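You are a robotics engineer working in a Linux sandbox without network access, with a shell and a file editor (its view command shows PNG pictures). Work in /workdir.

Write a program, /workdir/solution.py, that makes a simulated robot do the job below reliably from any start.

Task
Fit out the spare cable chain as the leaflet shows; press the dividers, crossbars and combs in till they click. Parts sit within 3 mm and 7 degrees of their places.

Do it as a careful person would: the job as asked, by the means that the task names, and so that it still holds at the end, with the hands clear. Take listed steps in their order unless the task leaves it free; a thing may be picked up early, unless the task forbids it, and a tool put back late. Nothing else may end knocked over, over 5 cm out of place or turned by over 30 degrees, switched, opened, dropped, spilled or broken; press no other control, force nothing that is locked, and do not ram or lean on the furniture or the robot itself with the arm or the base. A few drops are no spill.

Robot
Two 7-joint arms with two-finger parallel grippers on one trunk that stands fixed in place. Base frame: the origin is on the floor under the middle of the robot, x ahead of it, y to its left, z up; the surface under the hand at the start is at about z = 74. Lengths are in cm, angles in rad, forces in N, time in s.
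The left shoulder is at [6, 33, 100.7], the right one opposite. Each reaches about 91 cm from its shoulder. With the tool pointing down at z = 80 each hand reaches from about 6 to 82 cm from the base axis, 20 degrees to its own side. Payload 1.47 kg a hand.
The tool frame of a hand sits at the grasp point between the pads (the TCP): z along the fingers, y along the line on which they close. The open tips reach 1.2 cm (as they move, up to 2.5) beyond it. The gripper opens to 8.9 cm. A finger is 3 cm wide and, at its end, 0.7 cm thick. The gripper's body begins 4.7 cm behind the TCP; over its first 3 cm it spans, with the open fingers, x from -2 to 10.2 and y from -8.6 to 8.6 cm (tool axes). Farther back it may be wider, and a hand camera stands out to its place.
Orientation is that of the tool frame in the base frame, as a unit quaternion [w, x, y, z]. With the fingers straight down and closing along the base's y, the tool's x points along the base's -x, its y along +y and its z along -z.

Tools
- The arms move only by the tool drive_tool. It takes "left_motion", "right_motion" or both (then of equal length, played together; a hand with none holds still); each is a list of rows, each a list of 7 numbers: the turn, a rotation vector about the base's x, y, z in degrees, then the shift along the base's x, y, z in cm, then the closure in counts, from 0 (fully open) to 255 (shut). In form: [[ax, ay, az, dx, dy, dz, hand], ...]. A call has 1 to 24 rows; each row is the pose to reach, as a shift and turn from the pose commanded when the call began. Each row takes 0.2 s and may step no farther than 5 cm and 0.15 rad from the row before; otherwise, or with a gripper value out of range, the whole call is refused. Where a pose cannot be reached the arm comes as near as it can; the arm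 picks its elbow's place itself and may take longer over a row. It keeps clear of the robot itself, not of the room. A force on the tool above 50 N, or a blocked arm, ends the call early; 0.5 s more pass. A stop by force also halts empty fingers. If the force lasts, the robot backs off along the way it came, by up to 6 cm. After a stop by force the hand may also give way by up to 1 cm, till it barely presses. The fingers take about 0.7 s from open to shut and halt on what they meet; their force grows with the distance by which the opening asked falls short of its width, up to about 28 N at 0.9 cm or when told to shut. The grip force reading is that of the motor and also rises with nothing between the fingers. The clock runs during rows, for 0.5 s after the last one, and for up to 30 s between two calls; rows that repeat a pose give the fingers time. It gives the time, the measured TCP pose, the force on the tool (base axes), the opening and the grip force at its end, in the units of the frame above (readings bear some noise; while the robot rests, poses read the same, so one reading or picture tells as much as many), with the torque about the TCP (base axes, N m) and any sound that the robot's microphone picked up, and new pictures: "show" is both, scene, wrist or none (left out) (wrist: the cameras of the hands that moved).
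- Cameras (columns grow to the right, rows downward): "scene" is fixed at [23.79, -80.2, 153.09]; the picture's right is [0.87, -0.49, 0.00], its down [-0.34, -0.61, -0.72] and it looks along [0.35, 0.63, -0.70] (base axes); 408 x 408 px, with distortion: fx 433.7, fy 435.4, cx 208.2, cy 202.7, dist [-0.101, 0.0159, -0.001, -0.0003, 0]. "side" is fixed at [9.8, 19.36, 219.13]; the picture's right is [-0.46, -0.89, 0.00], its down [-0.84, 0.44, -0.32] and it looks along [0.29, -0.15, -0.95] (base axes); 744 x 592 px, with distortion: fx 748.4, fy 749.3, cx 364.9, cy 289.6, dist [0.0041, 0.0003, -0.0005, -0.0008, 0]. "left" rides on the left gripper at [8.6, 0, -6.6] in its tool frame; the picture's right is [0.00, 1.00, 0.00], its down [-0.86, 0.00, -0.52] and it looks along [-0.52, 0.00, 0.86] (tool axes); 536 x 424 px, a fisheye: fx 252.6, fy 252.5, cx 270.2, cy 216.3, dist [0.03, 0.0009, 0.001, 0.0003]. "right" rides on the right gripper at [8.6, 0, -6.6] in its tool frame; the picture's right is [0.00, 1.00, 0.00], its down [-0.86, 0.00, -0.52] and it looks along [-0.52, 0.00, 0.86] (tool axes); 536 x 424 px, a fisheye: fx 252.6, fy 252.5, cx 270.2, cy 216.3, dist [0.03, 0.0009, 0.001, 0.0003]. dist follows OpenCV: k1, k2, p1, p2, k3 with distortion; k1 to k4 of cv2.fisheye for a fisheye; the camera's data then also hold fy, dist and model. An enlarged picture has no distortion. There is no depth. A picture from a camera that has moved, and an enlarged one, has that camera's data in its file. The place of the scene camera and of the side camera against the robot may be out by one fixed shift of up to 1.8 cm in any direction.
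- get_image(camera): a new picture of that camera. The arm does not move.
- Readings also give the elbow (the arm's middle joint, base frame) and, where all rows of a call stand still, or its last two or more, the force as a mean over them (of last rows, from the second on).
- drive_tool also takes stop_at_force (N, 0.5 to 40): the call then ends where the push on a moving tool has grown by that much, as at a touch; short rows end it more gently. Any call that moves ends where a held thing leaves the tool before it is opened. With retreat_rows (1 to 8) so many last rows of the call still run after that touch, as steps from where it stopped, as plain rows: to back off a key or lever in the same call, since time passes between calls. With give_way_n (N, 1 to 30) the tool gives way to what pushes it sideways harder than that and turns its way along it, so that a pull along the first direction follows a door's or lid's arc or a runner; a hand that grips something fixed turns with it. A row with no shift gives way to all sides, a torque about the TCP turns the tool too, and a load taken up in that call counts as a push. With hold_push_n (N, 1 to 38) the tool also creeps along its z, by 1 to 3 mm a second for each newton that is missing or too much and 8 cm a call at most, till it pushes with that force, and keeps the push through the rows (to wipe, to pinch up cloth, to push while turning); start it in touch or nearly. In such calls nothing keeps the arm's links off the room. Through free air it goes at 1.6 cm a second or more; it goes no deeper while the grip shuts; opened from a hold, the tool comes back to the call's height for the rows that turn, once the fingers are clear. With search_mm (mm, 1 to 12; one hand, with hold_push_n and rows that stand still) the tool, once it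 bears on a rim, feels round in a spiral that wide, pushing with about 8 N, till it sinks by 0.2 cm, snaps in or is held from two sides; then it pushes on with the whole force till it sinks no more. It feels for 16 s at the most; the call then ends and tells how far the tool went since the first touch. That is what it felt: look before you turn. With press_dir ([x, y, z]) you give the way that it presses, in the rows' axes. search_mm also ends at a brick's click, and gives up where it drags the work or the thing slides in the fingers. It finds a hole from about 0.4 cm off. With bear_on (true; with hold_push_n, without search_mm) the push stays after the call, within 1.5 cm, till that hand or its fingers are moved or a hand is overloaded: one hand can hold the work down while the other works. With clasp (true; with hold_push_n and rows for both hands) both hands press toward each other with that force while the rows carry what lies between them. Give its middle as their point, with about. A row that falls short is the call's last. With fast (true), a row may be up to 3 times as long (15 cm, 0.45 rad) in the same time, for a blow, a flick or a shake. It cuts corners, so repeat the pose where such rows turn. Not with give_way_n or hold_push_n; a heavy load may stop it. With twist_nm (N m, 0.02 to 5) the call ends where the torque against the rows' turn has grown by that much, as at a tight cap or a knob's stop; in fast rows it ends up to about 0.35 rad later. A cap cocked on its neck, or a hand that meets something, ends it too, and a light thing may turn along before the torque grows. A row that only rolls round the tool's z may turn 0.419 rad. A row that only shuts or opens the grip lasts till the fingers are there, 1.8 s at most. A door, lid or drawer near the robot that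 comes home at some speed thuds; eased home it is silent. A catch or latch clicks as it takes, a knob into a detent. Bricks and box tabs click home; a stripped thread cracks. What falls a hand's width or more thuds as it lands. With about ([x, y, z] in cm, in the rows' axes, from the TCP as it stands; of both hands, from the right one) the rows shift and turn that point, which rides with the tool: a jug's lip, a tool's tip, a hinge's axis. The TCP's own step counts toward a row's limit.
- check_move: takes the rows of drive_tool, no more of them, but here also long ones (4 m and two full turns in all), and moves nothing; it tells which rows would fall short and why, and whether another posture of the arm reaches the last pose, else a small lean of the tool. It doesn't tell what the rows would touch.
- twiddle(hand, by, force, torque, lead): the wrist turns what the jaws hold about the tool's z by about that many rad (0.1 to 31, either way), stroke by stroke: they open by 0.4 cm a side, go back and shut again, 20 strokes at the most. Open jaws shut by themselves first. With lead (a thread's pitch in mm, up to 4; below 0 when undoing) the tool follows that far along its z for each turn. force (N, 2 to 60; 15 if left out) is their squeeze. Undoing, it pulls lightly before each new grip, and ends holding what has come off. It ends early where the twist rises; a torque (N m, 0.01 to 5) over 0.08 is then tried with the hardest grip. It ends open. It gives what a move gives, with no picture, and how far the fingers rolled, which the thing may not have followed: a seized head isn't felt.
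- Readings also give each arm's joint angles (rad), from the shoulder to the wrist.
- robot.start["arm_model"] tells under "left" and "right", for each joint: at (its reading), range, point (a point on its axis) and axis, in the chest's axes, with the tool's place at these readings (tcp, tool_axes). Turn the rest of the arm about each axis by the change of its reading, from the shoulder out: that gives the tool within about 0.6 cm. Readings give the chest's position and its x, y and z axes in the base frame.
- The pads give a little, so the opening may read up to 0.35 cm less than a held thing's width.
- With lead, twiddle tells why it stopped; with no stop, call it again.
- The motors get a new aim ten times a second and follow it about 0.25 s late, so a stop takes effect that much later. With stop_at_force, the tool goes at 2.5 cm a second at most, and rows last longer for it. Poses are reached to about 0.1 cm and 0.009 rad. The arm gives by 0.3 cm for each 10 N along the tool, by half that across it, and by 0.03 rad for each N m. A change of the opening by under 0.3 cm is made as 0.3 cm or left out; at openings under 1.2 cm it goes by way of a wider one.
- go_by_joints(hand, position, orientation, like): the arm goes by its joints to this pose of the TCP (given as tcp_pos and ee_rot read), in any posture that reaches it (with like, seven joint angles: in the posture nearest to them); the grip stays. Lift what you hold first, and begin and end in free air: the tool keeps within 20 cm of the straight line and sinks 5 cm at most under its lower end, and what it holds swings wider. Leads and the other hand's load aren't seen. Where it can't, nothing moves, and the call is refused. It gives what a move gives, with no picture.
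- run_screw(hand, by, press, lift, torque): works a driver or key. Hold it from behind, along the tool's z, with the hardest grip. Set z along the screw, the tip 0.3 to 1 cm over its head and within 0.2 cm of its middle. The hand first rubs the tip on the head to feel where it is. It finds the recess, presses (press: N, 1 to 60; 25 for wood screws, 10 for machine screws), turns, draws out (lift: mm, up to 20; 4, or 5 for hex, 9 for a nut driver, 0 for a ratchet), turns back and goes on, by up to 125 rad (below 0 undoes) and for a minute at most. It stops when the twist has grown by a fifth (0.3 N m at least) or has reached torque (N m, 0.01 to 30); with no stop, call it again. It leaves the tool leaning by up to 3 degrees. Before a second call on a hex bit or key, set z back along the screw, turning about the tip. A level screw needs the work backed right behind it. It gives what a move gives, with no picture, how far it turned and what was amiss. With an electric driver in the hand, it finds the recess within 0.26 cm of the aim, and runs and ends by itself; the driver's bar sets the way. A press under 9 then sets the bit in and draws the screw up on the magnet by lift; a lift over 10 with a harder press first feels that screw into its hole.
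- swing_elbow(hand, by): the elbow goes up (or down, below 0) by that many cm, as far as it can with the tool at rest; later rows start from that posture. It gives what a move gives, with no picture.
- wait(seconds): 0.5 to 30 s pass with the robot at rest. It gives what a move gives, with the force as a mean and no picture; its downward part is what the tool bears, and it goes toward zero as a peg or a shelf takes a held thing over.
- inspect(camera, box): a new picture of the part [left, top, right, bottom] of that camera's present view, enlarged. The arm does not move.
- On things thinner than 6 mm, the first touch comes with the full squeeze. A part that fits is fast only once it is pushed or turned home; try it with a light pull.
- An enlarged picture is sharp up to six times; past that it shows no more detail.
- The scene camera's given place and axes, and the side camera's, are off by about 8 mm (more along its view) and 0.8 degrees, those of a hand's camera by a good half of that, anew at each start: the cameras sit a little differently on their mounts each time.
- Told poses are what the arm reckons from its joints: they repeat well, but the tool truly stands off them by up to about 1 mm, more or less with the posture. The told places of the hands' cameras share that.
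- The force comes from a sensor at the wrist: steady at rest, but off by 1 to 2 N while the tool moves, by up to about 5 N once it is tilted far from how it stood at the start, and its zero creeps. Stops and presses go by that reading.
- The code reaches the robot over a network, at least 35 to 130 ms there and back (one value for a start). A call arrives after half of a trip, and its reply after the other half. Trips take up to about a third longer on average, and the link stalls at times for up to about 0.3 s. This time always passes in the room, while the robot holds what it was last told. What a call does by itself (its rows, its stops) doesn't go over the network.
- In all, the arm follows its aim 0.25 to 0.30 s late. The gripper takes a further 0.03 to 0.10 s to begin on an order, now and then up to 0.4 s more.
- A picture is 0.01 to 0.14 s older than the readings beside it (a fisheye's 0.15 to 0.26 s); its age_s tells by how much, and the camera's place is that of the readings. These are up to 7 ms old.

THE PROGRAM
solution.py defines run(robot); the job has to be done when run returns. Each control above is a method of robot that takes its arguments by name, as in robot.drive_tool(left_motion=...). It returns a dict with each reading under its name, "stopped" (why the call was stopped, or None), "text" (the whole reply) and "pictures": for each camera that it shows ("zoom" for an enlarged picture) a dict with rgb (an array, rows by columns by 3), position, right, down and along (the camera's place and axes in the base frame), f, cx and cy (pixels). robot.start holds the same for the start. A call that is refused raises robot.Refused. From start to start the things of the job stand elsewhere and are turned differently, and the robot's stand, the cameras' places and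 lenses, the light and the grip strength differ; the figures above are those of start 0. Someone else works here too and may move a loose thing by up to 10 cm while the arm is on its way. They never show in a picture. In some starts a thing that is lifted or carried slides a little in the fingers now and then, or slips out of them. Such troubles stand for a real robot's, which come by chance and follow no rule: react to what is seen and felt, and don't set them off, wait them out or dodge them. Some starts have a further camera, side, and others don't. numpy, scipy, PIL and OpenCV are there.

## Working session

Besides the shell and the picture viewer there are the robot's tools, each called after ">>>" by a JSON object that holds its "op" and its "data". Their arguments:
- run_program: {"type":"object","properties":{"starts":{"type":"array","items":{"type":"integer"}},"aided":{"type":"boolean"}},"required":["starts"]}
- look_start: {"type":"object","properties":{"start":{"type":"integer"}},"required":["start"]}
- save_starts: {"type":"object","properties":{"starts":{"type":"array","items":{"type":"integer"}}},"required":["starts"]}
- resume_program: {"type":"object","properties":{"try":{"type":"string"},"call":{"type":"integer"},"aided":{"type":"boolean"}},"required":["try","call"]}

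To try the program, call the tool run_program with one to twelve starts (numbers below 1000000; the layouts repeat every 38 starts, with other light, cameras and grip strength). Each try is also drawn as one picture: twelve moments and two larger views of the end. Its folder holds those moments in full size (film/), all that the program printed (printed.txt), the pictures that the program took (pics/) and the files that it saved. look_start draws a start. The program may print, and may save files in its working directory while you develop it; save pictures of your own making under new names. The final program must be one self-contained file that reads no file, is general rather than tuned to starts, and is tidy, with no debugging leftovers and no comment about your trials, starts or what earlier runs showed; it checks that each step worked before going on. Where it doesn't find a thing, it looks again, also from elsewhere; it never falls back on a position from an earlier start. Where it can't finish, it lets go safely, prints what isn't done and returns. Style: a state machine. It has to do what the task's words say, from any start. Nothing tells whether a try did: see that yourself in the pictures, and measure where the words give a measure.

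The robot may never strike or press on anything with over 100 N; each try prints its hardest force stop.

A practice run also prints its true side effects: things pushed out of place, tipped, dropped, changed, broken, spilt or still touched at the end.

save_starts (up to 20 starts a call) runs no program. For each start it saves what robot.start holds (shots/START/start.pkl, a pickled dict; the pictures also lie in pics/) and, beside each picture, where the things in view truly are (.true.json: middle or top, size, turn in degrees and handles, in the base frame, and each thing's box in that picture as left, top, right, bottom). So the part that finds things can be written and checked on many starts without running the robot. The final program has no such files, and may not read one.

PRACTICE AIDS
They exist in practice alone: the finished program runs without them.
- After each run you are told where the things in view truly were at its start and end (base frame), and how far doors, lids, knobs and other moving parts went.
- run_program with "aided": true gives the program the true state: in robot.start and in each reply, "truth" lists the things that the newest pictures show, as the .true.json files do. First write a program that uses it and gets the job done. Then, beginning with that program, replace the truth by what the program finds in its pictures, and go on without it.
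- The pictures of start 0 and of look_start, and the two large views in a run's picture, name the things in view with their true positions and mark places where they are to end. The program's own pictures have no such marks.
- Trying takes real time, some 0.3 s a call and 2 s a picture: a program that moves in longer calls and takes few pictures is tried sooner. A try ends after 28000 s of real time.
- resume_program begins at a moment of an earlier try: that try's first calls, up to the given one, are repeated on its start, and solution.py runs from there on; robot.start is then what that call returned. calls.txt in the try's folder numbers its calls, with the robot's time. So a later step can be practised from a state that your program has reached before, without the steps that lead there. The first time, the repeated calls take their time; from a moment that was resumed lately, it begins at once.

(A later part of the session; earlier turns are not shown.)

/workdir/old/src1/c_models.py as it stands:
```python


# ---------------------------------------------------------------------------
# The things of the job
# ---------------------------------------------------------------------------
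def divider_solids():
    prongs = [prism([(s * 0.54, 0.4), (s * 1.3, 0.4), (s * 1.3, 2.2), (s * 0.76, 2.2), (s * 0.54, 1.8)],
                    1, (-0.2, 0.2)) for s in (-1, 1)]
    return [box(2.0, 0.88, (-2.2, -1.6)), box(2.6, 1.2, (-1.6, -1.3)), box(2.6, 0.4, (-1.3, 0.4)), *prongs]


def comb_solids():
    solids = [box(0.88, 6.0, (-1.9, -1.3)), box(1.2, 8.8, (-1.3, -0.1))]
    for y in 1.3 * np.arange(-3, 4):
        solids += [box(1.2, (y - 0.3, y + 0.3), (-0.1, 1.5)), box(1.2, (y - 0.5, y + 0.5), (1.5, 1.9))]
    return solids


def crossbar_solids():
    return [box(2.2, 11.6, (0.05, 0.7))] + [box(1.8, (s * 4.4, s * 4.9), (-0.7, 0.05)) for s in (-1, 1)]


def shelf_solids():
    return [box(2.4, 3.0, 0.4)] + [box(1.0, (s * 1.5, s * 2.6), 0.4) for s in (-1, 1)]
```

```bash
cd /workdir && cat src/h_job.py
```

```text
# ---------------------------------------------------------------------------
# The job, as a state machine: each state is a method that returns the next one.
# ---------------------------------------------------------------------------
ORDER = (DIVIDERS, SHELVES, CROSSBARS, COMBS)
ENTRY = {DIVIDERS: 0.65, SHELVES: 1.8, CROSSBARS: 0.7, COMBS: 0.65}     # height over its seat at which a part enters
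# Places (x, y to the arm's own side) and forward leans of the camera for a survey, and shifts for further ones.
SPOTS = np.array([(60, 42, 12), (76, 42, 22), (76, 14, 22), (60, 14, 12), (43, 14, 9), (43, 42, 9)], float)
SPOT_SHIFTS = np.array([(0, 0, 0), (-6, -13, 0), (-3, 9, 8)], float)
PRESSES = (8, 14, 19, 24, 28, 32, 36)   # N
TRIALS = ((0.13, 0), (-0.13, 0), (0, 0.2), (0, -0.2), (0.26, 0), (-0.26, 0))    # shifts for a shelf that does not enter
PATIENCE = 16       # setbacks in a row before the job is given up


class Job:
    def __init__(self, robot):
        self.link = Link(robot)
        self.arms = [Arm(self.link, hand) for hand in HANDS]
        self.world = World()
        self.state = self.calibrate
        self.thing = self.arm = self.plan = self.seat = None
        self.surveys = self.fresh_surveys = self.setbacks = self.clicks = self.pops = 0

    def run(self):
        while self.state:
            try:
                self.state = self.state()
            except Setback as setback:
                print(f"{self.state.__name__}: {setback}")
                self.setbacks += 1
                if self.thing:
                    self.thing.setbacks += 1
                self.state = self.recover if self.setbacks < PATIENCE + 6 else None
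            self.heed_pops()
        for kind in ORDER:
            if self.open_seats(kind):
                print(f"Not done: {len(self.open_seats(kind))} x {kind.name}")

    # -- what is to be done ---------------------------------------------------
    def open_seats(self, kind):
        taken = [thing.seat for thing in self.world.of(kind) if thing.seat is not None]
        return [seat for seat in SEATS[kind] if all(gap(seat, other)[0] > 1 for other in taken)]

    def due(self):
        """The kind of part whose turn it is."""
        return next((kind for kind in ORDER if self.open_seats(kind)), None)

    def heed_pops(self):
        """A pop tells that one of the clicked parts near the hand has come loose."""
        if self.link.pops > self.pops:
            self.pops = self.link.pops
            for thing in self.world.things:
                if thing.seat is not None and thing.kind is not SHELVES:
                    thing.shaken |= bool(np.linalg.norm((thing.T - self.arm.T)[:2, 3]) < thing.shape.radius + 3)

    def planner(self, thing=None):
        thing = thing or self.thing
        ready = thing.kind is self.due() and not set(self.world.strays()) - {thing}
        return Planner(self.world, self.arms, thing, self.open_seats(thing.kind) if ready else [])

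    # -- getting about --------------------------------------------------------
    def other(self, arm):
        return self.arms[self.arms.index(arm) - 1]

    def rise(self, arm):
        if arm.aim[2, 3] < SAFE - 1.5:
            arm.glide(above(arm, arm.aim))

    def swing(self, arm, goal, q, detours=2):
        """Go to the goal by the joints; by way of a higher pose if something is in the way."""
        poses = arm.joints.forward(np.linspace(arm.q, q, 24))[0]
        relief = self.world.relief(arm.load)
        clear = fits_in(relief, raised(poses[2:-2], -1.5), arm.opening, 1.0).all()
        if arm.load:
            clear &= relief.clearance(apply(poses @ arm.hold, arm.load.shape.skin(1.0)), 1.2)[2:-2].min() > 1.5
        try:
            if clear:
                return arm.swing(goal, q)
        except Refusal:
            pass
        halfway = (arm.q + q) / 2
        stop = blend(arm.T, goal, 0.5)
        stop = above(arm, pose(arm.joints.forward(halfway)[0][0, :3, :3], stop[:3, 3]), stop[2, 3] + 7)
        halfway, there = arm.joints.solve(stop[None], halfway[None], 30)
        if not detours or not there[0]:
            raise Setback(f"the {arm.hand} arm finds no free way")
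        self.swing(arm, stop, halfway[0], detours - 1)
        self.swing(arm, goal, q, detours - 1)

    def travel(self, arm, goal, q=None, alone=True):
        """Take the arm to a pose at a safe height, with the other one out of its way."""
        if alone:
            self.park(self.other(arm))
        self.rise(arm)
        if q is None:
            (q,), (strain,) = arm.joints.postures(goal[None, None])
            if not np.isfinite(strain):
                raise Setback(f"the {arm.hand} arm cannot reach its goal")
        self.swing(arm, goal, q)

    def park(self, arm):
        if gap(arm.aim, arm.home)[0] > 1:
            self.travel(arm, arm.home, alone=False)

    def visit(self, arm, spot):
        x, y, lean = spot
        turned = HALF_TURN @ turn(Y, lean) @ DOWN
        self.travel(arm, shift(np.array([x, y * arm.side, TABLE + 39]) - apply(turned, MOUNT[:3, 3])) @ turned)

    # -- states: looking ------------------------------------------------------
    def calibrate(self):
        for arm in self.arms[::-1]:
            for spot in SPOTS[[5, 0, 4, 1]]:
                if arm.mount is MOUNT:
                    self.visit(arm, spot)
                    arm.calibrate()
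        return self.survey

    def survey(self):
        views = []
        for arm in self.arms:
            own = []
            for spot in SPOTS + SPOT_SHIFTS[self.surveys % len(SPOT_SHIFTS)]:
                self.visit(arm, spot)
                own += [arm.picture(box_) for box_ in ((85, 15, 315, 245), (225, 15, 455, 245))]
            arm.white = table_colour([view.rgb for view in own])
            views += [View(view.rgb, view.f, view.centre, view.T, view.blockers, arm.white) for view in own]
        self.surveys += 1
        self.fresh_surveys += 1
        self.world.update(views)
        return self.choose

    def choose(self):
        """Settle on the next part: one that has come loose or lies in the chain, else the handiest that is due."""
        world, kind = self.world, self.due()
        self.thing = next((thing for thing in world.things if thing.shaken), None)
        if self.setbacks >= PATIENCE:
            return self.finish
        if self.thing:
            return self.revisit
        if kind is None:
            return self.finish
        wanted = world.strays() or [thing for thing in world.of(kind) if thing.seat is None]
        if self.fresh_surveys < (0 if not world.missing() else 2 if wanted else 4):
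            return self.survey
        if not wanted:
            return self.finish
        self.thing = min(wanted, key=lambda thing: 2 * thing.setbacks + 6 * bool(world.burdens(thing))
                         + world.crowding(thing) - thing.place[2])
        return self.locate

    def look_at(self, radii):
        """Close views of the part from two sides; one pair for each radius."""
        thing, planner = self.thing, self.planner()
        points = apply(thing.T, thing.shape.skin(thing.shape.radius / 3))
        lookouts = [(arm, found) for arm in self.arms for found in [planner.lookout(arm, thing.place, points)] if found]
        if not lookouts:
            raise Setback(f"no view of the {thing.kind.name}")
        arm, (poses, q, _) = min(lookouts, key=lambda entry: entry[1][2] - 0.01 * entry[0].side * thing.place[1])
        self.arm = arm
        self.travel(arm, poses[0], q)
        for radius in radii:
            views = []
            for T in poses:
                arm.glide(T)
                views.append(arm.zoom(thing.place, thing.shape.radius + radius))
            yield views
            poses = poses[::-1]

    def locate(self):
        if self.setbacks >= PATIENCE:
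            return self.finish
        for views in self.look_at((5, 13)):
            if self.world.relocate(self.thing, views):
                return self.decide
        self.world.things.remove(self.thing)
        self.world.update(views)
        self.fresh_surveys = 1
        raise Setback(f"the {self.thing.kind.name} is not where it was")

    def decide(self):
        """Plan how to get hold of the part, or first shift it or what lies on it."""
        thing, planner = self.thing, self.planner()
        for burden in self.world.burdens(thing):
            if burden.setbacks <= thing.setbacks:
                self.thing = burden
                self.setbacks += 0.25
                return self.locate
        self.plan = planner.pick()
        if self.plan is None or self.plan.cost > 13:
            nudge = planner.nudge()
            if nudge and (self.plan is None or nudge[0] + 8 < self.plan.cost + thing.setbacks):
                self.plan = nudge[1:]
                return self.nudge
        if self.plan is None:
            raise Setback(f"no way to get at the {thing.kind.name}")
        return self.pick

    def approach(self, arm, tool, q, opening):
        """Stop short of a tool pose at the part, and look whether it is still as it was. Gives the
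        pose, corrected by what the arm's own camera sees."""
        thing, self.arm = self.thing, arm
        self.travel(arm, above(arm, back(tool, HOVER)), q)
        arm.jaws(opening)
        arm.glide(back(tool, HOVER))
        view = arm.zoom(thing.place, thing.shape.radius + 2.5)
        fit = self.world.verify(thing, thing.T, view, [0.17, 0.17, 0.04])
        if fit is None:
            return tool
        if fit.score < 0.45 or apart(thing.shape, fit.T, thing.T) > 0.7:
            raise Setback(f"the {thing.kind.name} does not lie as it did")
        return fit.T @ inverse(thing.T) @ tool

    # -- states: getting hold of a part ---------------------------------------
    def pick(self):
        thing, plan = self.thing, self.plan
        arm = plan.arm
        tool = self.approach(arm, thing.T @ plan.grasp, plan.q, plan.opening)
        thing.misses.append(tool)
        arm.glide(back(tool, 3.0))
        if arm.move(tool, 0.3, stop_at_force=5) and gap(arm.T, tool)[0] > 0.25:
            raise Setback(f"the fingers met something on their way to the {thing.kind.name}")
        arm.grip(thing, plan.pinch, inverse(arm.T) @ tool @ inverse(plan.grasp))
        if arm.move(raised(arm.aim, 4), 0.5, stop_at_force=12):
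            raise Setback(f"the {thing.kind.name} is caught or has slipped")
        self.rise(arm)
        thing.misses = []
        return self.measure

    def nudge(self):
        """Shove the part to an open place with the shut finger tips."""
        arm, first, last, q, end = self.plan
        tool = self.approach(arm, first, q, 0)
        arm.glide(back(tool, 3.0))
        if arm.move(tool, 0.3, stop_at_force=4):
            if gap(arm.T, tool)[0] > 0.3:
                raise Setback(f"the fingers met something beside the {self.thing.kind.name}")
            arm.glide(raised(arm.T, 0.1))
        start, way = arm.T, (last - first)[:3, 3]
        arm.move(shift(way) @ arm.aim, 0.4, stop_at_force=6)
        self.thing.T = blend(self.thing.T, end, (arm.T - start)[:3, 3] @ way / (way @ way))
        arm.glide(shift(-0.3 * unit(way)) @ arm.T)
        arm.glide(back(arm.aim, 4))
        self.setbacks += 0.5
        return self.locate

    def measure(self):
        """See how the part sits in the hand, and choose what to do with it."""
        arm, planner = self.arm, self.planner()
        arm.measure()
        grasp = inverse(arm.hold)
        bite, _, cost = arm.pinch.rate(grasp[None])
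        cost = setting_cost(self.thing.kind, arm.pinch, grasp[None], bite, cost, 1.5)
        costs, seats = planner.settings(arm, arm.pinch, grasp[None], cost, -0.15)
        if np.isfinite(costs[0]):
            self.seat = seats[0]
            return self.carry
        self.plan = planner.passing(arm, arm.pinch, grasp) if planner.seats else None
        return self.hand_over if self.plan else self.lay

    def hand_over(self):
        _, pinch, taking, (part, q_giver, q_taker) = self.plan
        thing, giver, taker = self.thing, self.arm, self.other(self.arm)
        giving = part @ inverse(giver.hold)
        self.travel(giver, giving, q_giver)
        giver.measure()
        part = giver.T @ giver.hold
        taker.jaws(pinch.width + 1.0)
        self.travel(taker, shift(0, 8 * taker.side, 0) @ back(part @ taking, 7), q_taker, alone=False)
        taker.glide(back(part @ taking, 5))
        view = taker.zoom(part[:3, 3], thing.shape.radius + 1.5).reduced(1, gripper(giver.T, giver.opening))
        fit = fit_edges(thing.shape, best_shift(thing.shape, part, [view], [0.12] * 3, 0.06), [view],
                        (0.15, 0.12, 0.08, 0.06, 0.05), belief(part, [0.02] * 3 + [0.08] * 3))
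        if fit.score > 0.45:
            part = fit.T
        taker.glide(back(part @ taking, 3))
        if taker.move(part @ taking, 0.3, stop_at_force=5):
            taker.glide(back(taker.aim, 6))
            raise Setback("the hands met")
        try:
            taker.grip(thing, pinch, inverse(taking))
        except Setback:
            taker.glide(back(taker.aim, 6))
            raise
        self.arm = taker
        giver.release(1.0)
        giver.glide(back(giver.aim, 6))
        giver.glide(shift(0, 8 * giver.side, 0) @ giver.aim)
        self.park(giver)
        return self.measure

    def lay(self):
        """Lay the part down at an open place that both arms reach."""
        arm, thing = self.arm, self.thing
        found = self.planner().laying(arm, inverse(arm.hold))
        if not found:
            raise Setback(f"no place to lay the {thing.kind.name} down")
        part, q = found
        tool = part @ inverse(arm.hold)
        self.travel(arm, above(arm, tool), q)
        arm.glide(raised(tool, 1.2))
        arm.move(raised(tool, -0.1), 0.15, stop_at_force=4)
        thing.T = self.world.relief(thing).settled(thing.shape, (arm.T @ arm.hold)[None])[0]
        arm.release(1.0)
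        arm.glide(back(arm.aim, 4))
        self.setbacks += 0.5
        return self.locate if self.planner().seats else self.choose

    # -- states: putting it in ------------------------------------------------
    def seated(self):
        """The tool's pose with the held part at its seat."""
        return self.world.chain @ self.seat @ inverse(self.arm.hold)

    def carry(self):
        arm = self.arm
        tool = self.seated()
        over = above(arm, tool)
        self.travel(arm, over, arm.joints.postures(np.array([[over, tool]]))[0][0])
        return self.align

    def align(self):
        """Over the seat, see the chain and the part with the same camera."""
        arm, world = self.arm, self.world
        for height in (7.0, 2.5):
            arm.glide(raised(self.seated(), ENTRY[self.thing.kind] + height))
            place = (world.chain @ self.seat)[:3, 3]
            world.refit_chain([arm.zoom(place, 9)], place, self.thing)
            if height > 5:
                arm.measure()
        return self.insert

    def proud(self):
        """How high the held part is over its seat."""
        return (self.arm.T @ self.arm.hold - self.world.chain @ self.seat)[2, 3]

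    def clicked(self):
        return self.link.clicks > self.clicks

    def insert(self):
        """Lower the part into its place. If it comes down on the rim, feel for the place; a shelf, which
        could lever the dividers out, is lifted and tried a little to one side instead."""
        arm, shelf = self.arm, self.thing.kind is SHELVES
        self.clicks = self.link.clicks
        for x, y in ((0, 0), *TRIALS[:shelf * len(TRIALS)]):
            goal = shift(x, y, 0) @ self.seated()
            arm.glide(raised(goal, ENTRY[self.thing.kind] + 0.4))
            arm.move(raised(goal, -0.2), 0.12, stop_at_force=5)
            entered = self.proud() < 0.4
            if not entered and not shelf:
                touch = self.proud()
                held = arm.move(arm.aim, hold_push_n=8, search_mm=5, press_dir=[0, 0, -1])
                entered = self.proud() < (0.6 if held or self.proud() < touch - 0.3 else 0.4)
            if entered or self.clicked():
                return self.let_go if shelf else self.press
            arm.glide(raised(arm.aim, ENTRY[self.thing.kind] + 0.4 - self.proud()))
        raise Setback(f"the {self.thing.kind.name} does not go in")

    def force_home(self):
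        """Press straight down, harder and harder, till there is a click or the tool slips."""
        arm, start = self.arm, self.arm.T
        for force in PRESSES:
            if self.clicked() or gap(start, arm.T)[0] > 0.6:
                break
            arm.bear(force)
        arm.bear(0)
        arm.aim = arm.T

    def press(self):
        self.force_home()
        return self.let_go

    def let_go(self):
        arm = self.arm
        self.thing.T = self.world.chain @ self.seat
        arm.release(0.6)
        arm.glide(back(arm.aim, 2.5), 1.0)
        return self.check

    def in_place(self, views):
        thing = self.thing
        fits = filter(None, (self.world.verify(thing, thing.T, view, [0.1, 0.1, 0.08]) for view in views))
        return any(fit.score > 0.45 and apart(thing.shape, fit.T, thing.T) < 0.45 for fit in fits)

    def check(self):
        """See that the part sits in its place, and that it has clicked."""
        arm, thing = self.arm, self.thing
        arm.glide(raised(arm.aim, 5))
        if not self.in_place([arm.zoom(thing.place, thing.shape.radius + 1.5)]):
            views = next(self.look_at((4,)))
            self.world.refit_chain(views, thing.place, thing)
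            thing.T = self.world.chain @ self.seat
            if not self.in_place(views):
                raise Setback(f"the {thing.kind.name} is not in its place")
        if thing.kind is not SHELVES and not self.clicked():
            return self.push
        thing.seat, self.setbacks = self.seat, 0
        return self.choose

    def revisit(self):
        """Go back to a fitted part that may have come loose."""
        thing = self.thing
        self.seat, thing.seat = thing.seat, None
        self.clicks = self.link.clicks
        if not self.in_place(next(self.look_at((4,)))):
            thing.shaken = False
            raise Setback(f"the {thing.kind.name} has left its place")
        return self.push

    def push(self):
        """Press a part that stands in its place home with the shut finger tips."""
        thing, shaken = self.thing, self.thing.shaken
        thing.shaken = False
        found = self.planner().pushing()
        if not found:
            raise Setback(f"no way to press the {thing.kind.name}")
        self.arm, tool, q = found
        tool = self.approach(self.arm, tool, q, 0)
        self.arm.glide(raised(tool, 3))
        self.arm.glide(raised(tool, 0.8))
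        if self.arm.move(raised(tool, -0.3), 0.12, stop_at_force=5):
            self.force_home()
        self.arm.glide(raised(self.arm.aim, 2.5))
        if shaken:
            self.clicks = -1    # one that was fast all along takes the push without a sound
        if not self.clicked():
            raise Setback(f"the {thing.kind.name} does not click")
        return self.check

    # -- states: after a setback, and at the end ------------------------------
    def recover(self):
        """Draw back, and go on from whatever is the case."""
        for arm in self.arms:
            arm.aim = arm.T
            if arm.load and arm.opening < 0.15:
                self.world.things.remove(arm.load)
                arm.load = self.thing = None
                self.fresh_surveys = 1
            if arm.aim[2, 3] < SAFE - 1.5:
                arm.glide(raised(arm.aim, 2) if arm.load else back(arm.aim, 3), 1.0)
                self.rise(arm)
        self.arm = next((arm for arm in self.arms if arm.load), self.arm)
        if self.arm and self.arm.load:
            if self.setbacks >= PATIENCE + 2 or self.thing.setbacks % 5 == 0:
                return self.put_down
            return self.measure if self.thing.setbacks % 5 < 3 and self.setbacks < PATIENCE else self.lay
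        if self.setbacks % 5 >= 4:
            return self.survey
        return self.locate if self.thing in self.world.things and self.thing.setbacks % 2 else self.choose

    def put_down(self):
        """Lower whatever the hand holds straight down till it rests, and let go."""
        arm = self.arm
        arm.move(raised(arm.aim, TABLE - arm.aim[2, 3]), 0.4, stop_at_force=4)
        self.thing.T = arm.T @ arm.hold
        arm.release(1.0)
        arm.glide(raised(arm.aim, 4))
        return self.locate

    def finish(self):
        for arm in self.arms:
            self.park(arm)
        return None


def run(robot):
    Job(robot).run()
```

```bash
cd /workdir && cat src/a_base.py src/b_shape.py src/c_models.py
```

```text
"""Fit out the spare cable chain: four dividers, two shelves, five crossbars, two combs.

The hand cameras are calibrated on their own fingers and survey the table. Parts are located by
fitting their edges to the pictures, grasps are planned against a height map, and a part that
does not lie as it has to go in is passed from one hand to the other. A state machine (Job)
leads each part through look, pick, pass, set, press and check.
"""
import itertools
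from functools import cached_property, lru_cache

import cv2
import numpy as np
from scipy import ndimage
from scipy.spatial import ConvexHull
from scipy.spatial.transform import Rotation

# ---------------------------------------------------------------------------
# Poses are 4 x 4 matrices (or stacks of them) in the base frame; lengths are in cm.
# ---------------------------------------------------------------------------
HANDS = ("left", "right")
X, Y, Z = np.eye(3)
RANDOM = np.random.default_rng(0)


def unit(v):
    v = np.asarray(v, float)
    return v / np.maximum(np.linalg.norm(v, axis=-1, keepdims=True), 1e-12)


def pose(rot=np.eye(3), pos=np.zeros(3)):
    rot, pos = np.asarray(rot), np.asarray(pos)
    T = np.zeros(np.broadcast_shapes(rot.shape[:-2], pos.shape[:-1]) + (4, 4))
    T[..., :3, :3], T[..., :3, 3], T[..., 3, 3] = rot, pos, 1
    return T


def shift(*pos):
    return pose(pos=np.hstack(pos))


def twist(v):
    """The pose of a rotation vector v[:3] (rad) and a shift v[3:]."""
    v = np.array(v, float)
    return pose(Rotation.from_rotvec(v[..., :3]).as_matrix(), v[..., 3:])


def untwist(T):
    return np.concatenate([Rotation.from_matrix(T[..., :3, :3]).as_rotvec(), T[..., :3, 3]], -1)


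def turn(axis, degrees):
    return pose(Rotation.from_rotvec(np.radians(degrees)[..., None] * unit(axis)).as_matrix())


def inverse(T):
    R = np.swapaxes(T[..., :3, :3], -1, -2)
    return pose(R, -(R @ T[..., :3, 3:])[..., 0])


def apply(T, points):
    moved = np.asarray(points, float) @ np.swapaxes(T[..., :3, :3], -1, -2)
    return moved + (T[:3, 3] if T.ndim == 2 else T[:, None, :3, 3])


def frame(z, y, pos=np.zeros(3)):
    """The pose whose z axis is z and whose y axis is as near y as can be."""
    z = unit(z)
    x = unit(np.cross(y, z))
    return pose(np.stack(np.broadcast_arrays(x, np.cross(z, x), z), -1), pos)


def gap(A, B):
    """Distance (cm) and angle (degrees) between two poses."""
    v = untwist(inverse(A) @ B)
    return np.linalg.norm(v[..., 3:], axis=-1), np.degrees(np.linalg.norm(v[..., :3], axis=-1))


def blend(A, B, share):
    """The pose (or poses) that share of the way from A to B."""
    share = np.asarray(share, float)[..., None]
    v = Rotation.from_matrix(B[:3, :3] @ A[:3, :3].T).as_rotvec()
    return pose(Rotation.from_rotvec(v * share).as_matrix() @ A[:3, :3], A[:3, 3] + share * (B - A)[:3, 3])


def angle(a, b):
    return np.degrees(np.arccos(np.clip((unit(a) * unit(b)).sum(-1), -1, 1)))


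def scatter(T, spread, count):
    """T itself and random poses round it; spread holds six deviations in T's own frame."""
    steps = RANDOM.normal(size=(count, 6)) * spread
    steps[0] = 0
    return T @ twist(steps)


DOWN = turn(Y, 180)
HALF_TURN = turn(Z, 180)


# ---------------------------------------------------------------------------
# Shapes: unions of convex solids
# ---------------------------------------------------------------------------
def box(xs, ys, zs):
    """Corners of a box; a single number stands for a width about zero."""
    spans = [s if np.ndim(s) else (-s / 2, s / 2) for s in (xs, ys, zs)]
    return np.array(list(itertools.product(*spans)), float)


def prism(outline, axis, span):
    return np.array([np.insert(p, axis, s) for p in np.array(outline, float) for s in span])


def faces_of(corners):
    planes = ConvexHull(corners).equations
    return planes[np.unique(np.round(planes, 5) + 0.0, axis=0, return_index=True)[1]]


def sphere_points(count):
    k = np.arange(count) + 0.5
    z, turned = 1 - 2 * k / count, np.pi * (1 + 5 ** 0.5) * k
    return np.c_[np.sqrt(1 - z * z) * np.cos(turned), np.sqrt(1 - z * z) * np.sin(turned), z]


SIGHTS = sphere_points(200)


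class Shape:
    """A rigid body. spacing: the distance of the sample points on its edges; rounding: their radius;
    alike: the turns that leave it as it was."""

    def __init__(self, solids, spacing=0.15, rounding=0.0, faces=None, alike=(np.eye(4), HALF_TURN)):
        self.solids, self.spacing, self.rounding, self.alike = solids, spacing, rounding, np.array(alike)
        self.faces = faces or [faces_of(s) for s in solids]
        self.planes = np.vstack(self.faces)
        self.first = np.cumsum([0] + [len(f) for f in self.faces[:-1]])
        self.corners = np.vstack(solids)
        self.radius = np.linalg.norm(self.corners, axis=1).max()

    @staticmethod
    def joined(members, spacing=0.15):
        """One shape of several (shape, pose) pairs."""
        return Shape([apply(T, s) for shape, T in members for s in shape.solids], spacing,
                     faces=[f @ inverse(T) for shape, T in members for f in shape.faces])

    @cached_property
    def middle(self):
        """The centre of mass, roughly."""
        return np.average([s.mean(0) for s in self.solids], 0, [ConvexHull(s).volume for s in self.solids])

    def distance(self, points):
        """A lower bound of the signed distance to the body."""
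        d = self.planes[:, :3] @ np.asarray(points).T + self.planes[:, 3:]
        return np.maximum.reduceat(d, self.first).min(0)

    def hides(self, eye, points, slack=0.03):
        """Which points the body hides from the eye (all in the body's frame)."""
        line = points - eye
        length = np.linalg.norm(line, axis=1)
        start = (self.planes[:, :3] @ eye + self.planes[:, 3] + 0.005)[:, None].astype(np.float32)
        rate = (self.planes[:, :3] @ (line / length[:, None]).T).astype(np.float32)
        rate[np.abs(rate) < 1e-9] = 1e-9
        cross = -start / rate
        enter = np.maximum.reduceat(np.where(rate < 0, cross, 0), self.first)
        leave = np.minimum.reduceat(np.where(rate > 0, cross, np.inf), self.first)
        return ((enter < leave) & (enter < length - slack)).any(0)

    @cached_property
    def edges(self):
        """Rows of point, tangent and the two faces' normals along the body's outer edges."""
        rows = []
        for corners, faces in zip(self.solids, self.faces):
            on = np.abs(corners @ faces[:, :3].T + faces[:, 3]) < 1e-5
            for i, j in np.argwhere(np.triu(on.T.astype(int) @ on, 1) >= 2):
                ends = corners[on[:, i] & on[:, j]]
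                line = ends[-1] - ends[0]
                count = max(1, round(np.linalg.norm(line) / self.spacing))
                rows += [(ends[0] + line * (k + 0.5) / count, unit(line), faces[i, :3], faces[j, :3])
                         for k in range(count)]
        rows = np.array(rows)
        outer = [self.distance(rows[:, 0] + 0.004 * (u * rows[:, 2] + v * rows[:, 3])) > -1e-4
                 for u, v in ((1, 1), (1, -0.5), (-0.5, 1))]
        return rows[np.all(outer, axis=0)]

    @lru_cache(maxsize=64)
    def skin(self, spacing):
        """Points on the body's surface, no farther apart than about spacing."""
        points = [self.corners]
        for corners, faces in zip(self.solids, self.faces):
            for face in faces:
                rim = corners[np.abs(corners @ face[:3] + face[3]) < 1e-5]
                local = frame(face[:3], rim[1] - rim[0], rim[0])
                flat = apply(inverse(local), rim)
                axes = [np.linspace(a, b, int(np.ceil((b - a) / spacing - 1e-6)) + 1)
                        for a, b in zip(flat.min(0)[:2], flat.max(0)[:2])]
                grid = apply(local, np.stack(np.meshgrid(*axes, [0.0]), -1).reshape(-1, 3))
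                points.append(grid[(grid @ faces[:, :3].T + faces[:, 3]).max(1) < 1e-4])
        points = np.vstack(points)
        points = points[np.unique(np.round(points * 2 / spacing), axis=0, return_index=True)[1]]
        return points[self.distance(points) > -1e-3]

    def seen_edges(self, eye, choose=None):
        """Points, tangents and outward directions of the edges that the eye sees, and which of
        them are outlines. choose picks among the points before the hidden ones are sorted out."""
        point, tangent, side_a, side_b = self.edges.transpose(1, 0, 2)
        sight = unit(eye - point)
        a, b = (sight * side_a).sum(1) > 0, (sight * side_b).sum(1) > 0
        sharp = (side_a * side_b).sum(1) < 0.85
        seen = np.flatnonzero(((a != b) | (a & sharp)) & (np.abs((sight * tangent).sum(1)) < 0.96))
        if choose:
            seen = seen[choose(point[seen])]
        seen = seen[~self.hides(eye, point[seen])]
        outline = (a != b)[seen]
        middle = unit(side_a[seen] + side_b[seen])
        across = unit(np.cross(tangent[seen], sight[seen]))
        across *= np.sign((across * middle).sum(1, keepdims=True) + 1e-9)
        inset = self.rounding * sharp[seen, None] * (np.where(outline[:, None], across, middle) - 2 ** 0.5 * middle)
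        return point[seen] + inset, tangent[seen], across, outline

    @cached_property
    def aspects(self):
        """For each of the SIGHTS a few seen edge points with their tangents, and points on the seen faces."""
        skin = self.skin(self.radius / 12)
        edges, faces = [], []
        for sight in SIGHTS:
            points, tangents, _, outline = self.seen_edges((28 + self.radius) * sight, lambda p: evenly(len(p), 240))
            weight = np.cumsum(np.where(outline, 1, 0.4) * np.linalg.norm(np.cross(tangents, sight), axis=1))
            chosen = np.searchsorted(weight, (np.arange(56) + 0.5) / 56 * weight[-1])
            edges.append(np.stack([points[chosen], tangents[chosen]], 1))
            faces.append(skin[np.random.default_rng(len(faces)).choice(len(skin), 24)] * 0.92)
        return np.array(edges, np.float32), np.array(faces, np.float32)


def evenly(count, limit):
    return np.linspace(0, count - 1, min(count, limit)).astype(int)


def paint(canvas, corners, slopes):
    """Raise the canvas, inside the hull of the corners (pixels), to the least of the affine slopes."""
    low = np.maximum(np.floor(corners.min(0)).astype(int), 0)
    high = np.minimum(np.ceil(corners.max(0)).astype(int) + 1, canvas.shape[::-1])
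    if (high <= low).any() or not len(slopes):
        return
    mask = np.zeros((high - low)[::-1], np.uint8)
    cv2.fillConvexPoly(mask, cv2.convexHull(np.round((corners - low) * 16).astype(np.int32)), 1, shift=4)
    u, v = (np.arange(a, b, dtype=np.float32) for a, b in zip(low, high))
    a, b, c = slopes.astype(np.float32).T[:, :, None, None]
    part = canvas[low[1]:high[1], low[0]:high[0]]
    np.maximum(part, (a * u + (b * v[:, None] + c)).min(0), out=part, where=mask > 0)


# ---------------------------------------------------------------------------
# The things of the job, and the gripper
# ---------------------------------------------------------------------------
PITCH = 6.2         # of the chain's links, which follow one another along its y axis
FLOOR = 1.2         # top of the links' floor bars over the table
COMB_Y = 18.75      # of the slots in the end brackets
DIVIDER_X = 1.8     # of the slots in the floor bars


def divider_solids():
    prongs = [prism([(s * 0.54, 0.4), (s * 1.3, 0.4), (s * 1.3, 2.2), (s * 0.76, 2.2), (s * 0.54, 1.8)],
                    1, (-0.2, 0.2)) for s in (-1, 1)]
    return [box(2.0, 0.88, (-2.2, -1.6)), box(2.6, 1.2, (-1.6, -1.3)), box(2.6, 0.4, (-1.3, 0.4)), *prongs]


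def comb_solids():
    solids = [box(0.88, 6.0, (-1.9, -1.3)), box(1.2, 8.8, (-1.3, -0.1))]
    for y in 1.3 * np.arange(-3, 4):
        solids += [box(1.2, (y - 0.3, y + 0.3), (-0.1, 1.5)), box(1.2, (y - 0.5, y + 0.5), (1.5, 1.9))]
    return solids


def crossbar_solids():
    return [box(2.2, 11.6, (0.0, 0.7))] + [box(1.8, (s * 4.4, s * 4.9), (-0.7, 0.0)) for s in (-1, 1)]


def shelf_solids():
    return [box(2.4, 3.0, 0.4)] + [box(1.0, (s * 1.5, s * 2.6), 0.4) for s in (-1, 1)]


def slab(xs, ys, zs, columns=(), rows=()):
    """A slab with a hole wherever one of the columns (from x, to x) crosses one of the rows."""
    x, y = [xs[0], *np.ravel(columns), xs[1]], [ys[0], *np.ravel(rows), ys[1]]
    return ([box(xs, y[k:k + 2], zs) for k in range(0, len(y), 2)]
            + [box(x[k:k + 2], row, zs) for row in rows for k in range(0, len(x), 2)])


def spans(middles, length):
    return [(m - length / 2, m + length / 2) for m in middles]


def chain_floor():
    solids = [box(14.8, 42, (0, 0.4))]
    for y in (-COMB_Y, *PITCH * np.arange(-2, 3), COMB_Y):
        slots = {PITCH: (spans((-DIVIDER_X, DIVIDER_X), 1.0), spans([y], 2.1)),
                 COMB_Y: (spans([0], 6.12), spans([y], 1.0))}.get(abs(y), ())
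        solids += slab((-5, 5), (y - 1.6, y + 1.6), (0.41, FLOOR), *slots)
    return solids


def chain_walls():
    solids = []
    for side in (-1, 1):
        x = (side * 5.0, side * 5.8)
        for y in PITCH * np.arange(-2, 3):
            solids.append(box(x, (y - 1.18, y + 1.18), (0.4, 5.1)))
        for y in PITCH * np.arange(-1.5, 2):
            solids.append(box(x, (y - 1.92, y + 1.92), (0.4, 5.8)))
        for s in (-1, 1):
            outline = [(13.58, 0.4), (20.35, 0.4), (20.35, 2.5), (17.45, 5.8), (13.58, 5.8)]
            solids.append(prism([(s * y, z) for y, z in outline], 0, x))
    return solids


def divider_holder_solids():
    ribs = [box((s * 2.8, s * 3.85), (3.5, 10.1), (0.87, 1.9)) for s in (-1, 1)]
    pockets = slab((-7.5, 7.5), (-10.5, 2.2), (0.87, 1.6), spans((-3.3, 3.3), 2.2), spans((-7.5, -1.0), 1.05))
    return [box(15, 21, (0, 0.87)), *pockets, *ribs]


def rounded(half, front, back, radius, both):
    """Outline (x, z) of a plate with round corners at its front, or at both ends."""
    t = np.linspace(0, np.pi / 2, 5)
    side = list(zip(half - radius * (1 - np.sin(t)), front - radius * (1 - np.cos(t))))
    side += [(x, front + back - z) for x, z in side[::-1]] if both else [(half, back)]
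    return side + [(-x, z) for x, z in side[::-1]]


DIVIDER = Shape(divider_solids(), 0.1, 0.05)
COMB = Shape(comb_solids(), 0.15, 0.05)
CROSSBAR = Shape(crossbar_solids(), 0.15, 0.06)
SHELF = Shape(shelf_solids(), 0.1, 0.04, alike=(np.eye(4), HALF_TURN, turn(X, 180), turn(Y, 180)))
CHAIN_FLOOR = Shape(chain_floor(), 0.2, 0.03)
CHAIN_WALLS = Shape(chain_walls())
DIVIDER_HOLDER = Shape(divider_holder_solids(), 0.3, 0.03)
COMB_HOLDER = Shape([box(27, 5, (0, 1.0)),
                     *slab((-13.5, 13.5), (-2.5, 2.5), (1.0, 1.7), spans((-7, 7), 6.2), spans([0], 1.05))], 0.3, 0.03)
FINGER_TIP = Shape([prism(rounded(1.47, -0.12, -3.86, 0.29, True), 1, (0, 0.2)),
                    prism(rounded(1.59, 0, -3.99, 0.38, False), 1, (0.2, 0.7))])
LEAFLET = Shape([box(19.3, 42, (0, 0.4)),
                 prism([(-9.65, 0.4), (9.25, 26.5), (9.65, 26.2), (-9.1, 0.4)], 1, (-21, 21))], 0.5)

OPEN = 8.89         # the gripper's widest opening
PER_COUNT = 0.035   # and how much it closes for each count
MOUNT = frame([-0.517, 0, 0.856], [-0.856, 0, -0.517], [8.6, 0, -6.6])      # of a hand's camera, as built
PALM = Shape([box(4.6, 10.4, (-8, -4.6)), prism([(-2.3, -5), (2.3, -5), (3.7, -15), (-3.7, -15)], 1, (-5.2, 5.2)),
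              box((-5.6, 0), 3.4, (-12, -8.3)),
              np.vstack([apply(MOUNT, box(3.2, 3.2, (-3.0, 0.1))), box((2, 4), 3.2, (-15, -11))]),
              prism(5 * np.c_[np.cos(np.arange(8) * np.pi / 4), np.sin(np.arange(8) * np.pi / 4)], 2, (-30, -15))])


def tip_of(opening):
    """How far the finger tips reach beyond the TCP."""
    return np.sqrt(30.25 - (opening / 2 - 0.9) ** 2) - 2.984


@lru_cache(maxsize=32)
def finger_tips(opening):
    side = shift(0, opening / 2, tip_of(opening))
    lean = turn(Y, -0.14)
    return Shape.joined([(FINGER_TIP, lean @ side), (FINGER_TIP, lean @ HALF_TURN @ side)], 0.08)


@lru_cache(maxsize=64)
def fingers(opening):
    """Both fingers with their links."""
    y, z = opening / 2, tip_of(opening)
    knee = np.array([5.35, -3.9]) + opening * np.array([0.365, -0.3])
    links = [(y + 0.5, z - 3.9), (y + 1.7, z - 3.9), knee + [0, 0.5], knee - [0, 0.9], (5.2, -10), (1.4, -7.5)]
    side = [box(3.18, (y, y + 0.7), (z - 4, z - 0.38)),
            prism(rounded(1.59, z, z - 0.5, 0.38, False), 1, (y, y + 0.7)),
            box(1.58, (y + 0.7, y + 1.39), (z - 4, z - 1.14)),
            box(2.9, (y + 0.5, y + 1.7), (z - 5.1, z - 3.9)),
            prism([(y + 0.5, z - 4.5), (y + 1.7, z - 4.5), (2.6, -7.5), (1.4, -7.5)], 0, (-1.8, 1.8)),
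            prism(links, 0, (-0.8, 0.8))]
    return Shape(side + [apply(HALF_TURN, solid) for solid in side])


def gripper(T, opening):
    return [(fingers(round(opening, 1)), T), (PALM, T)]
```

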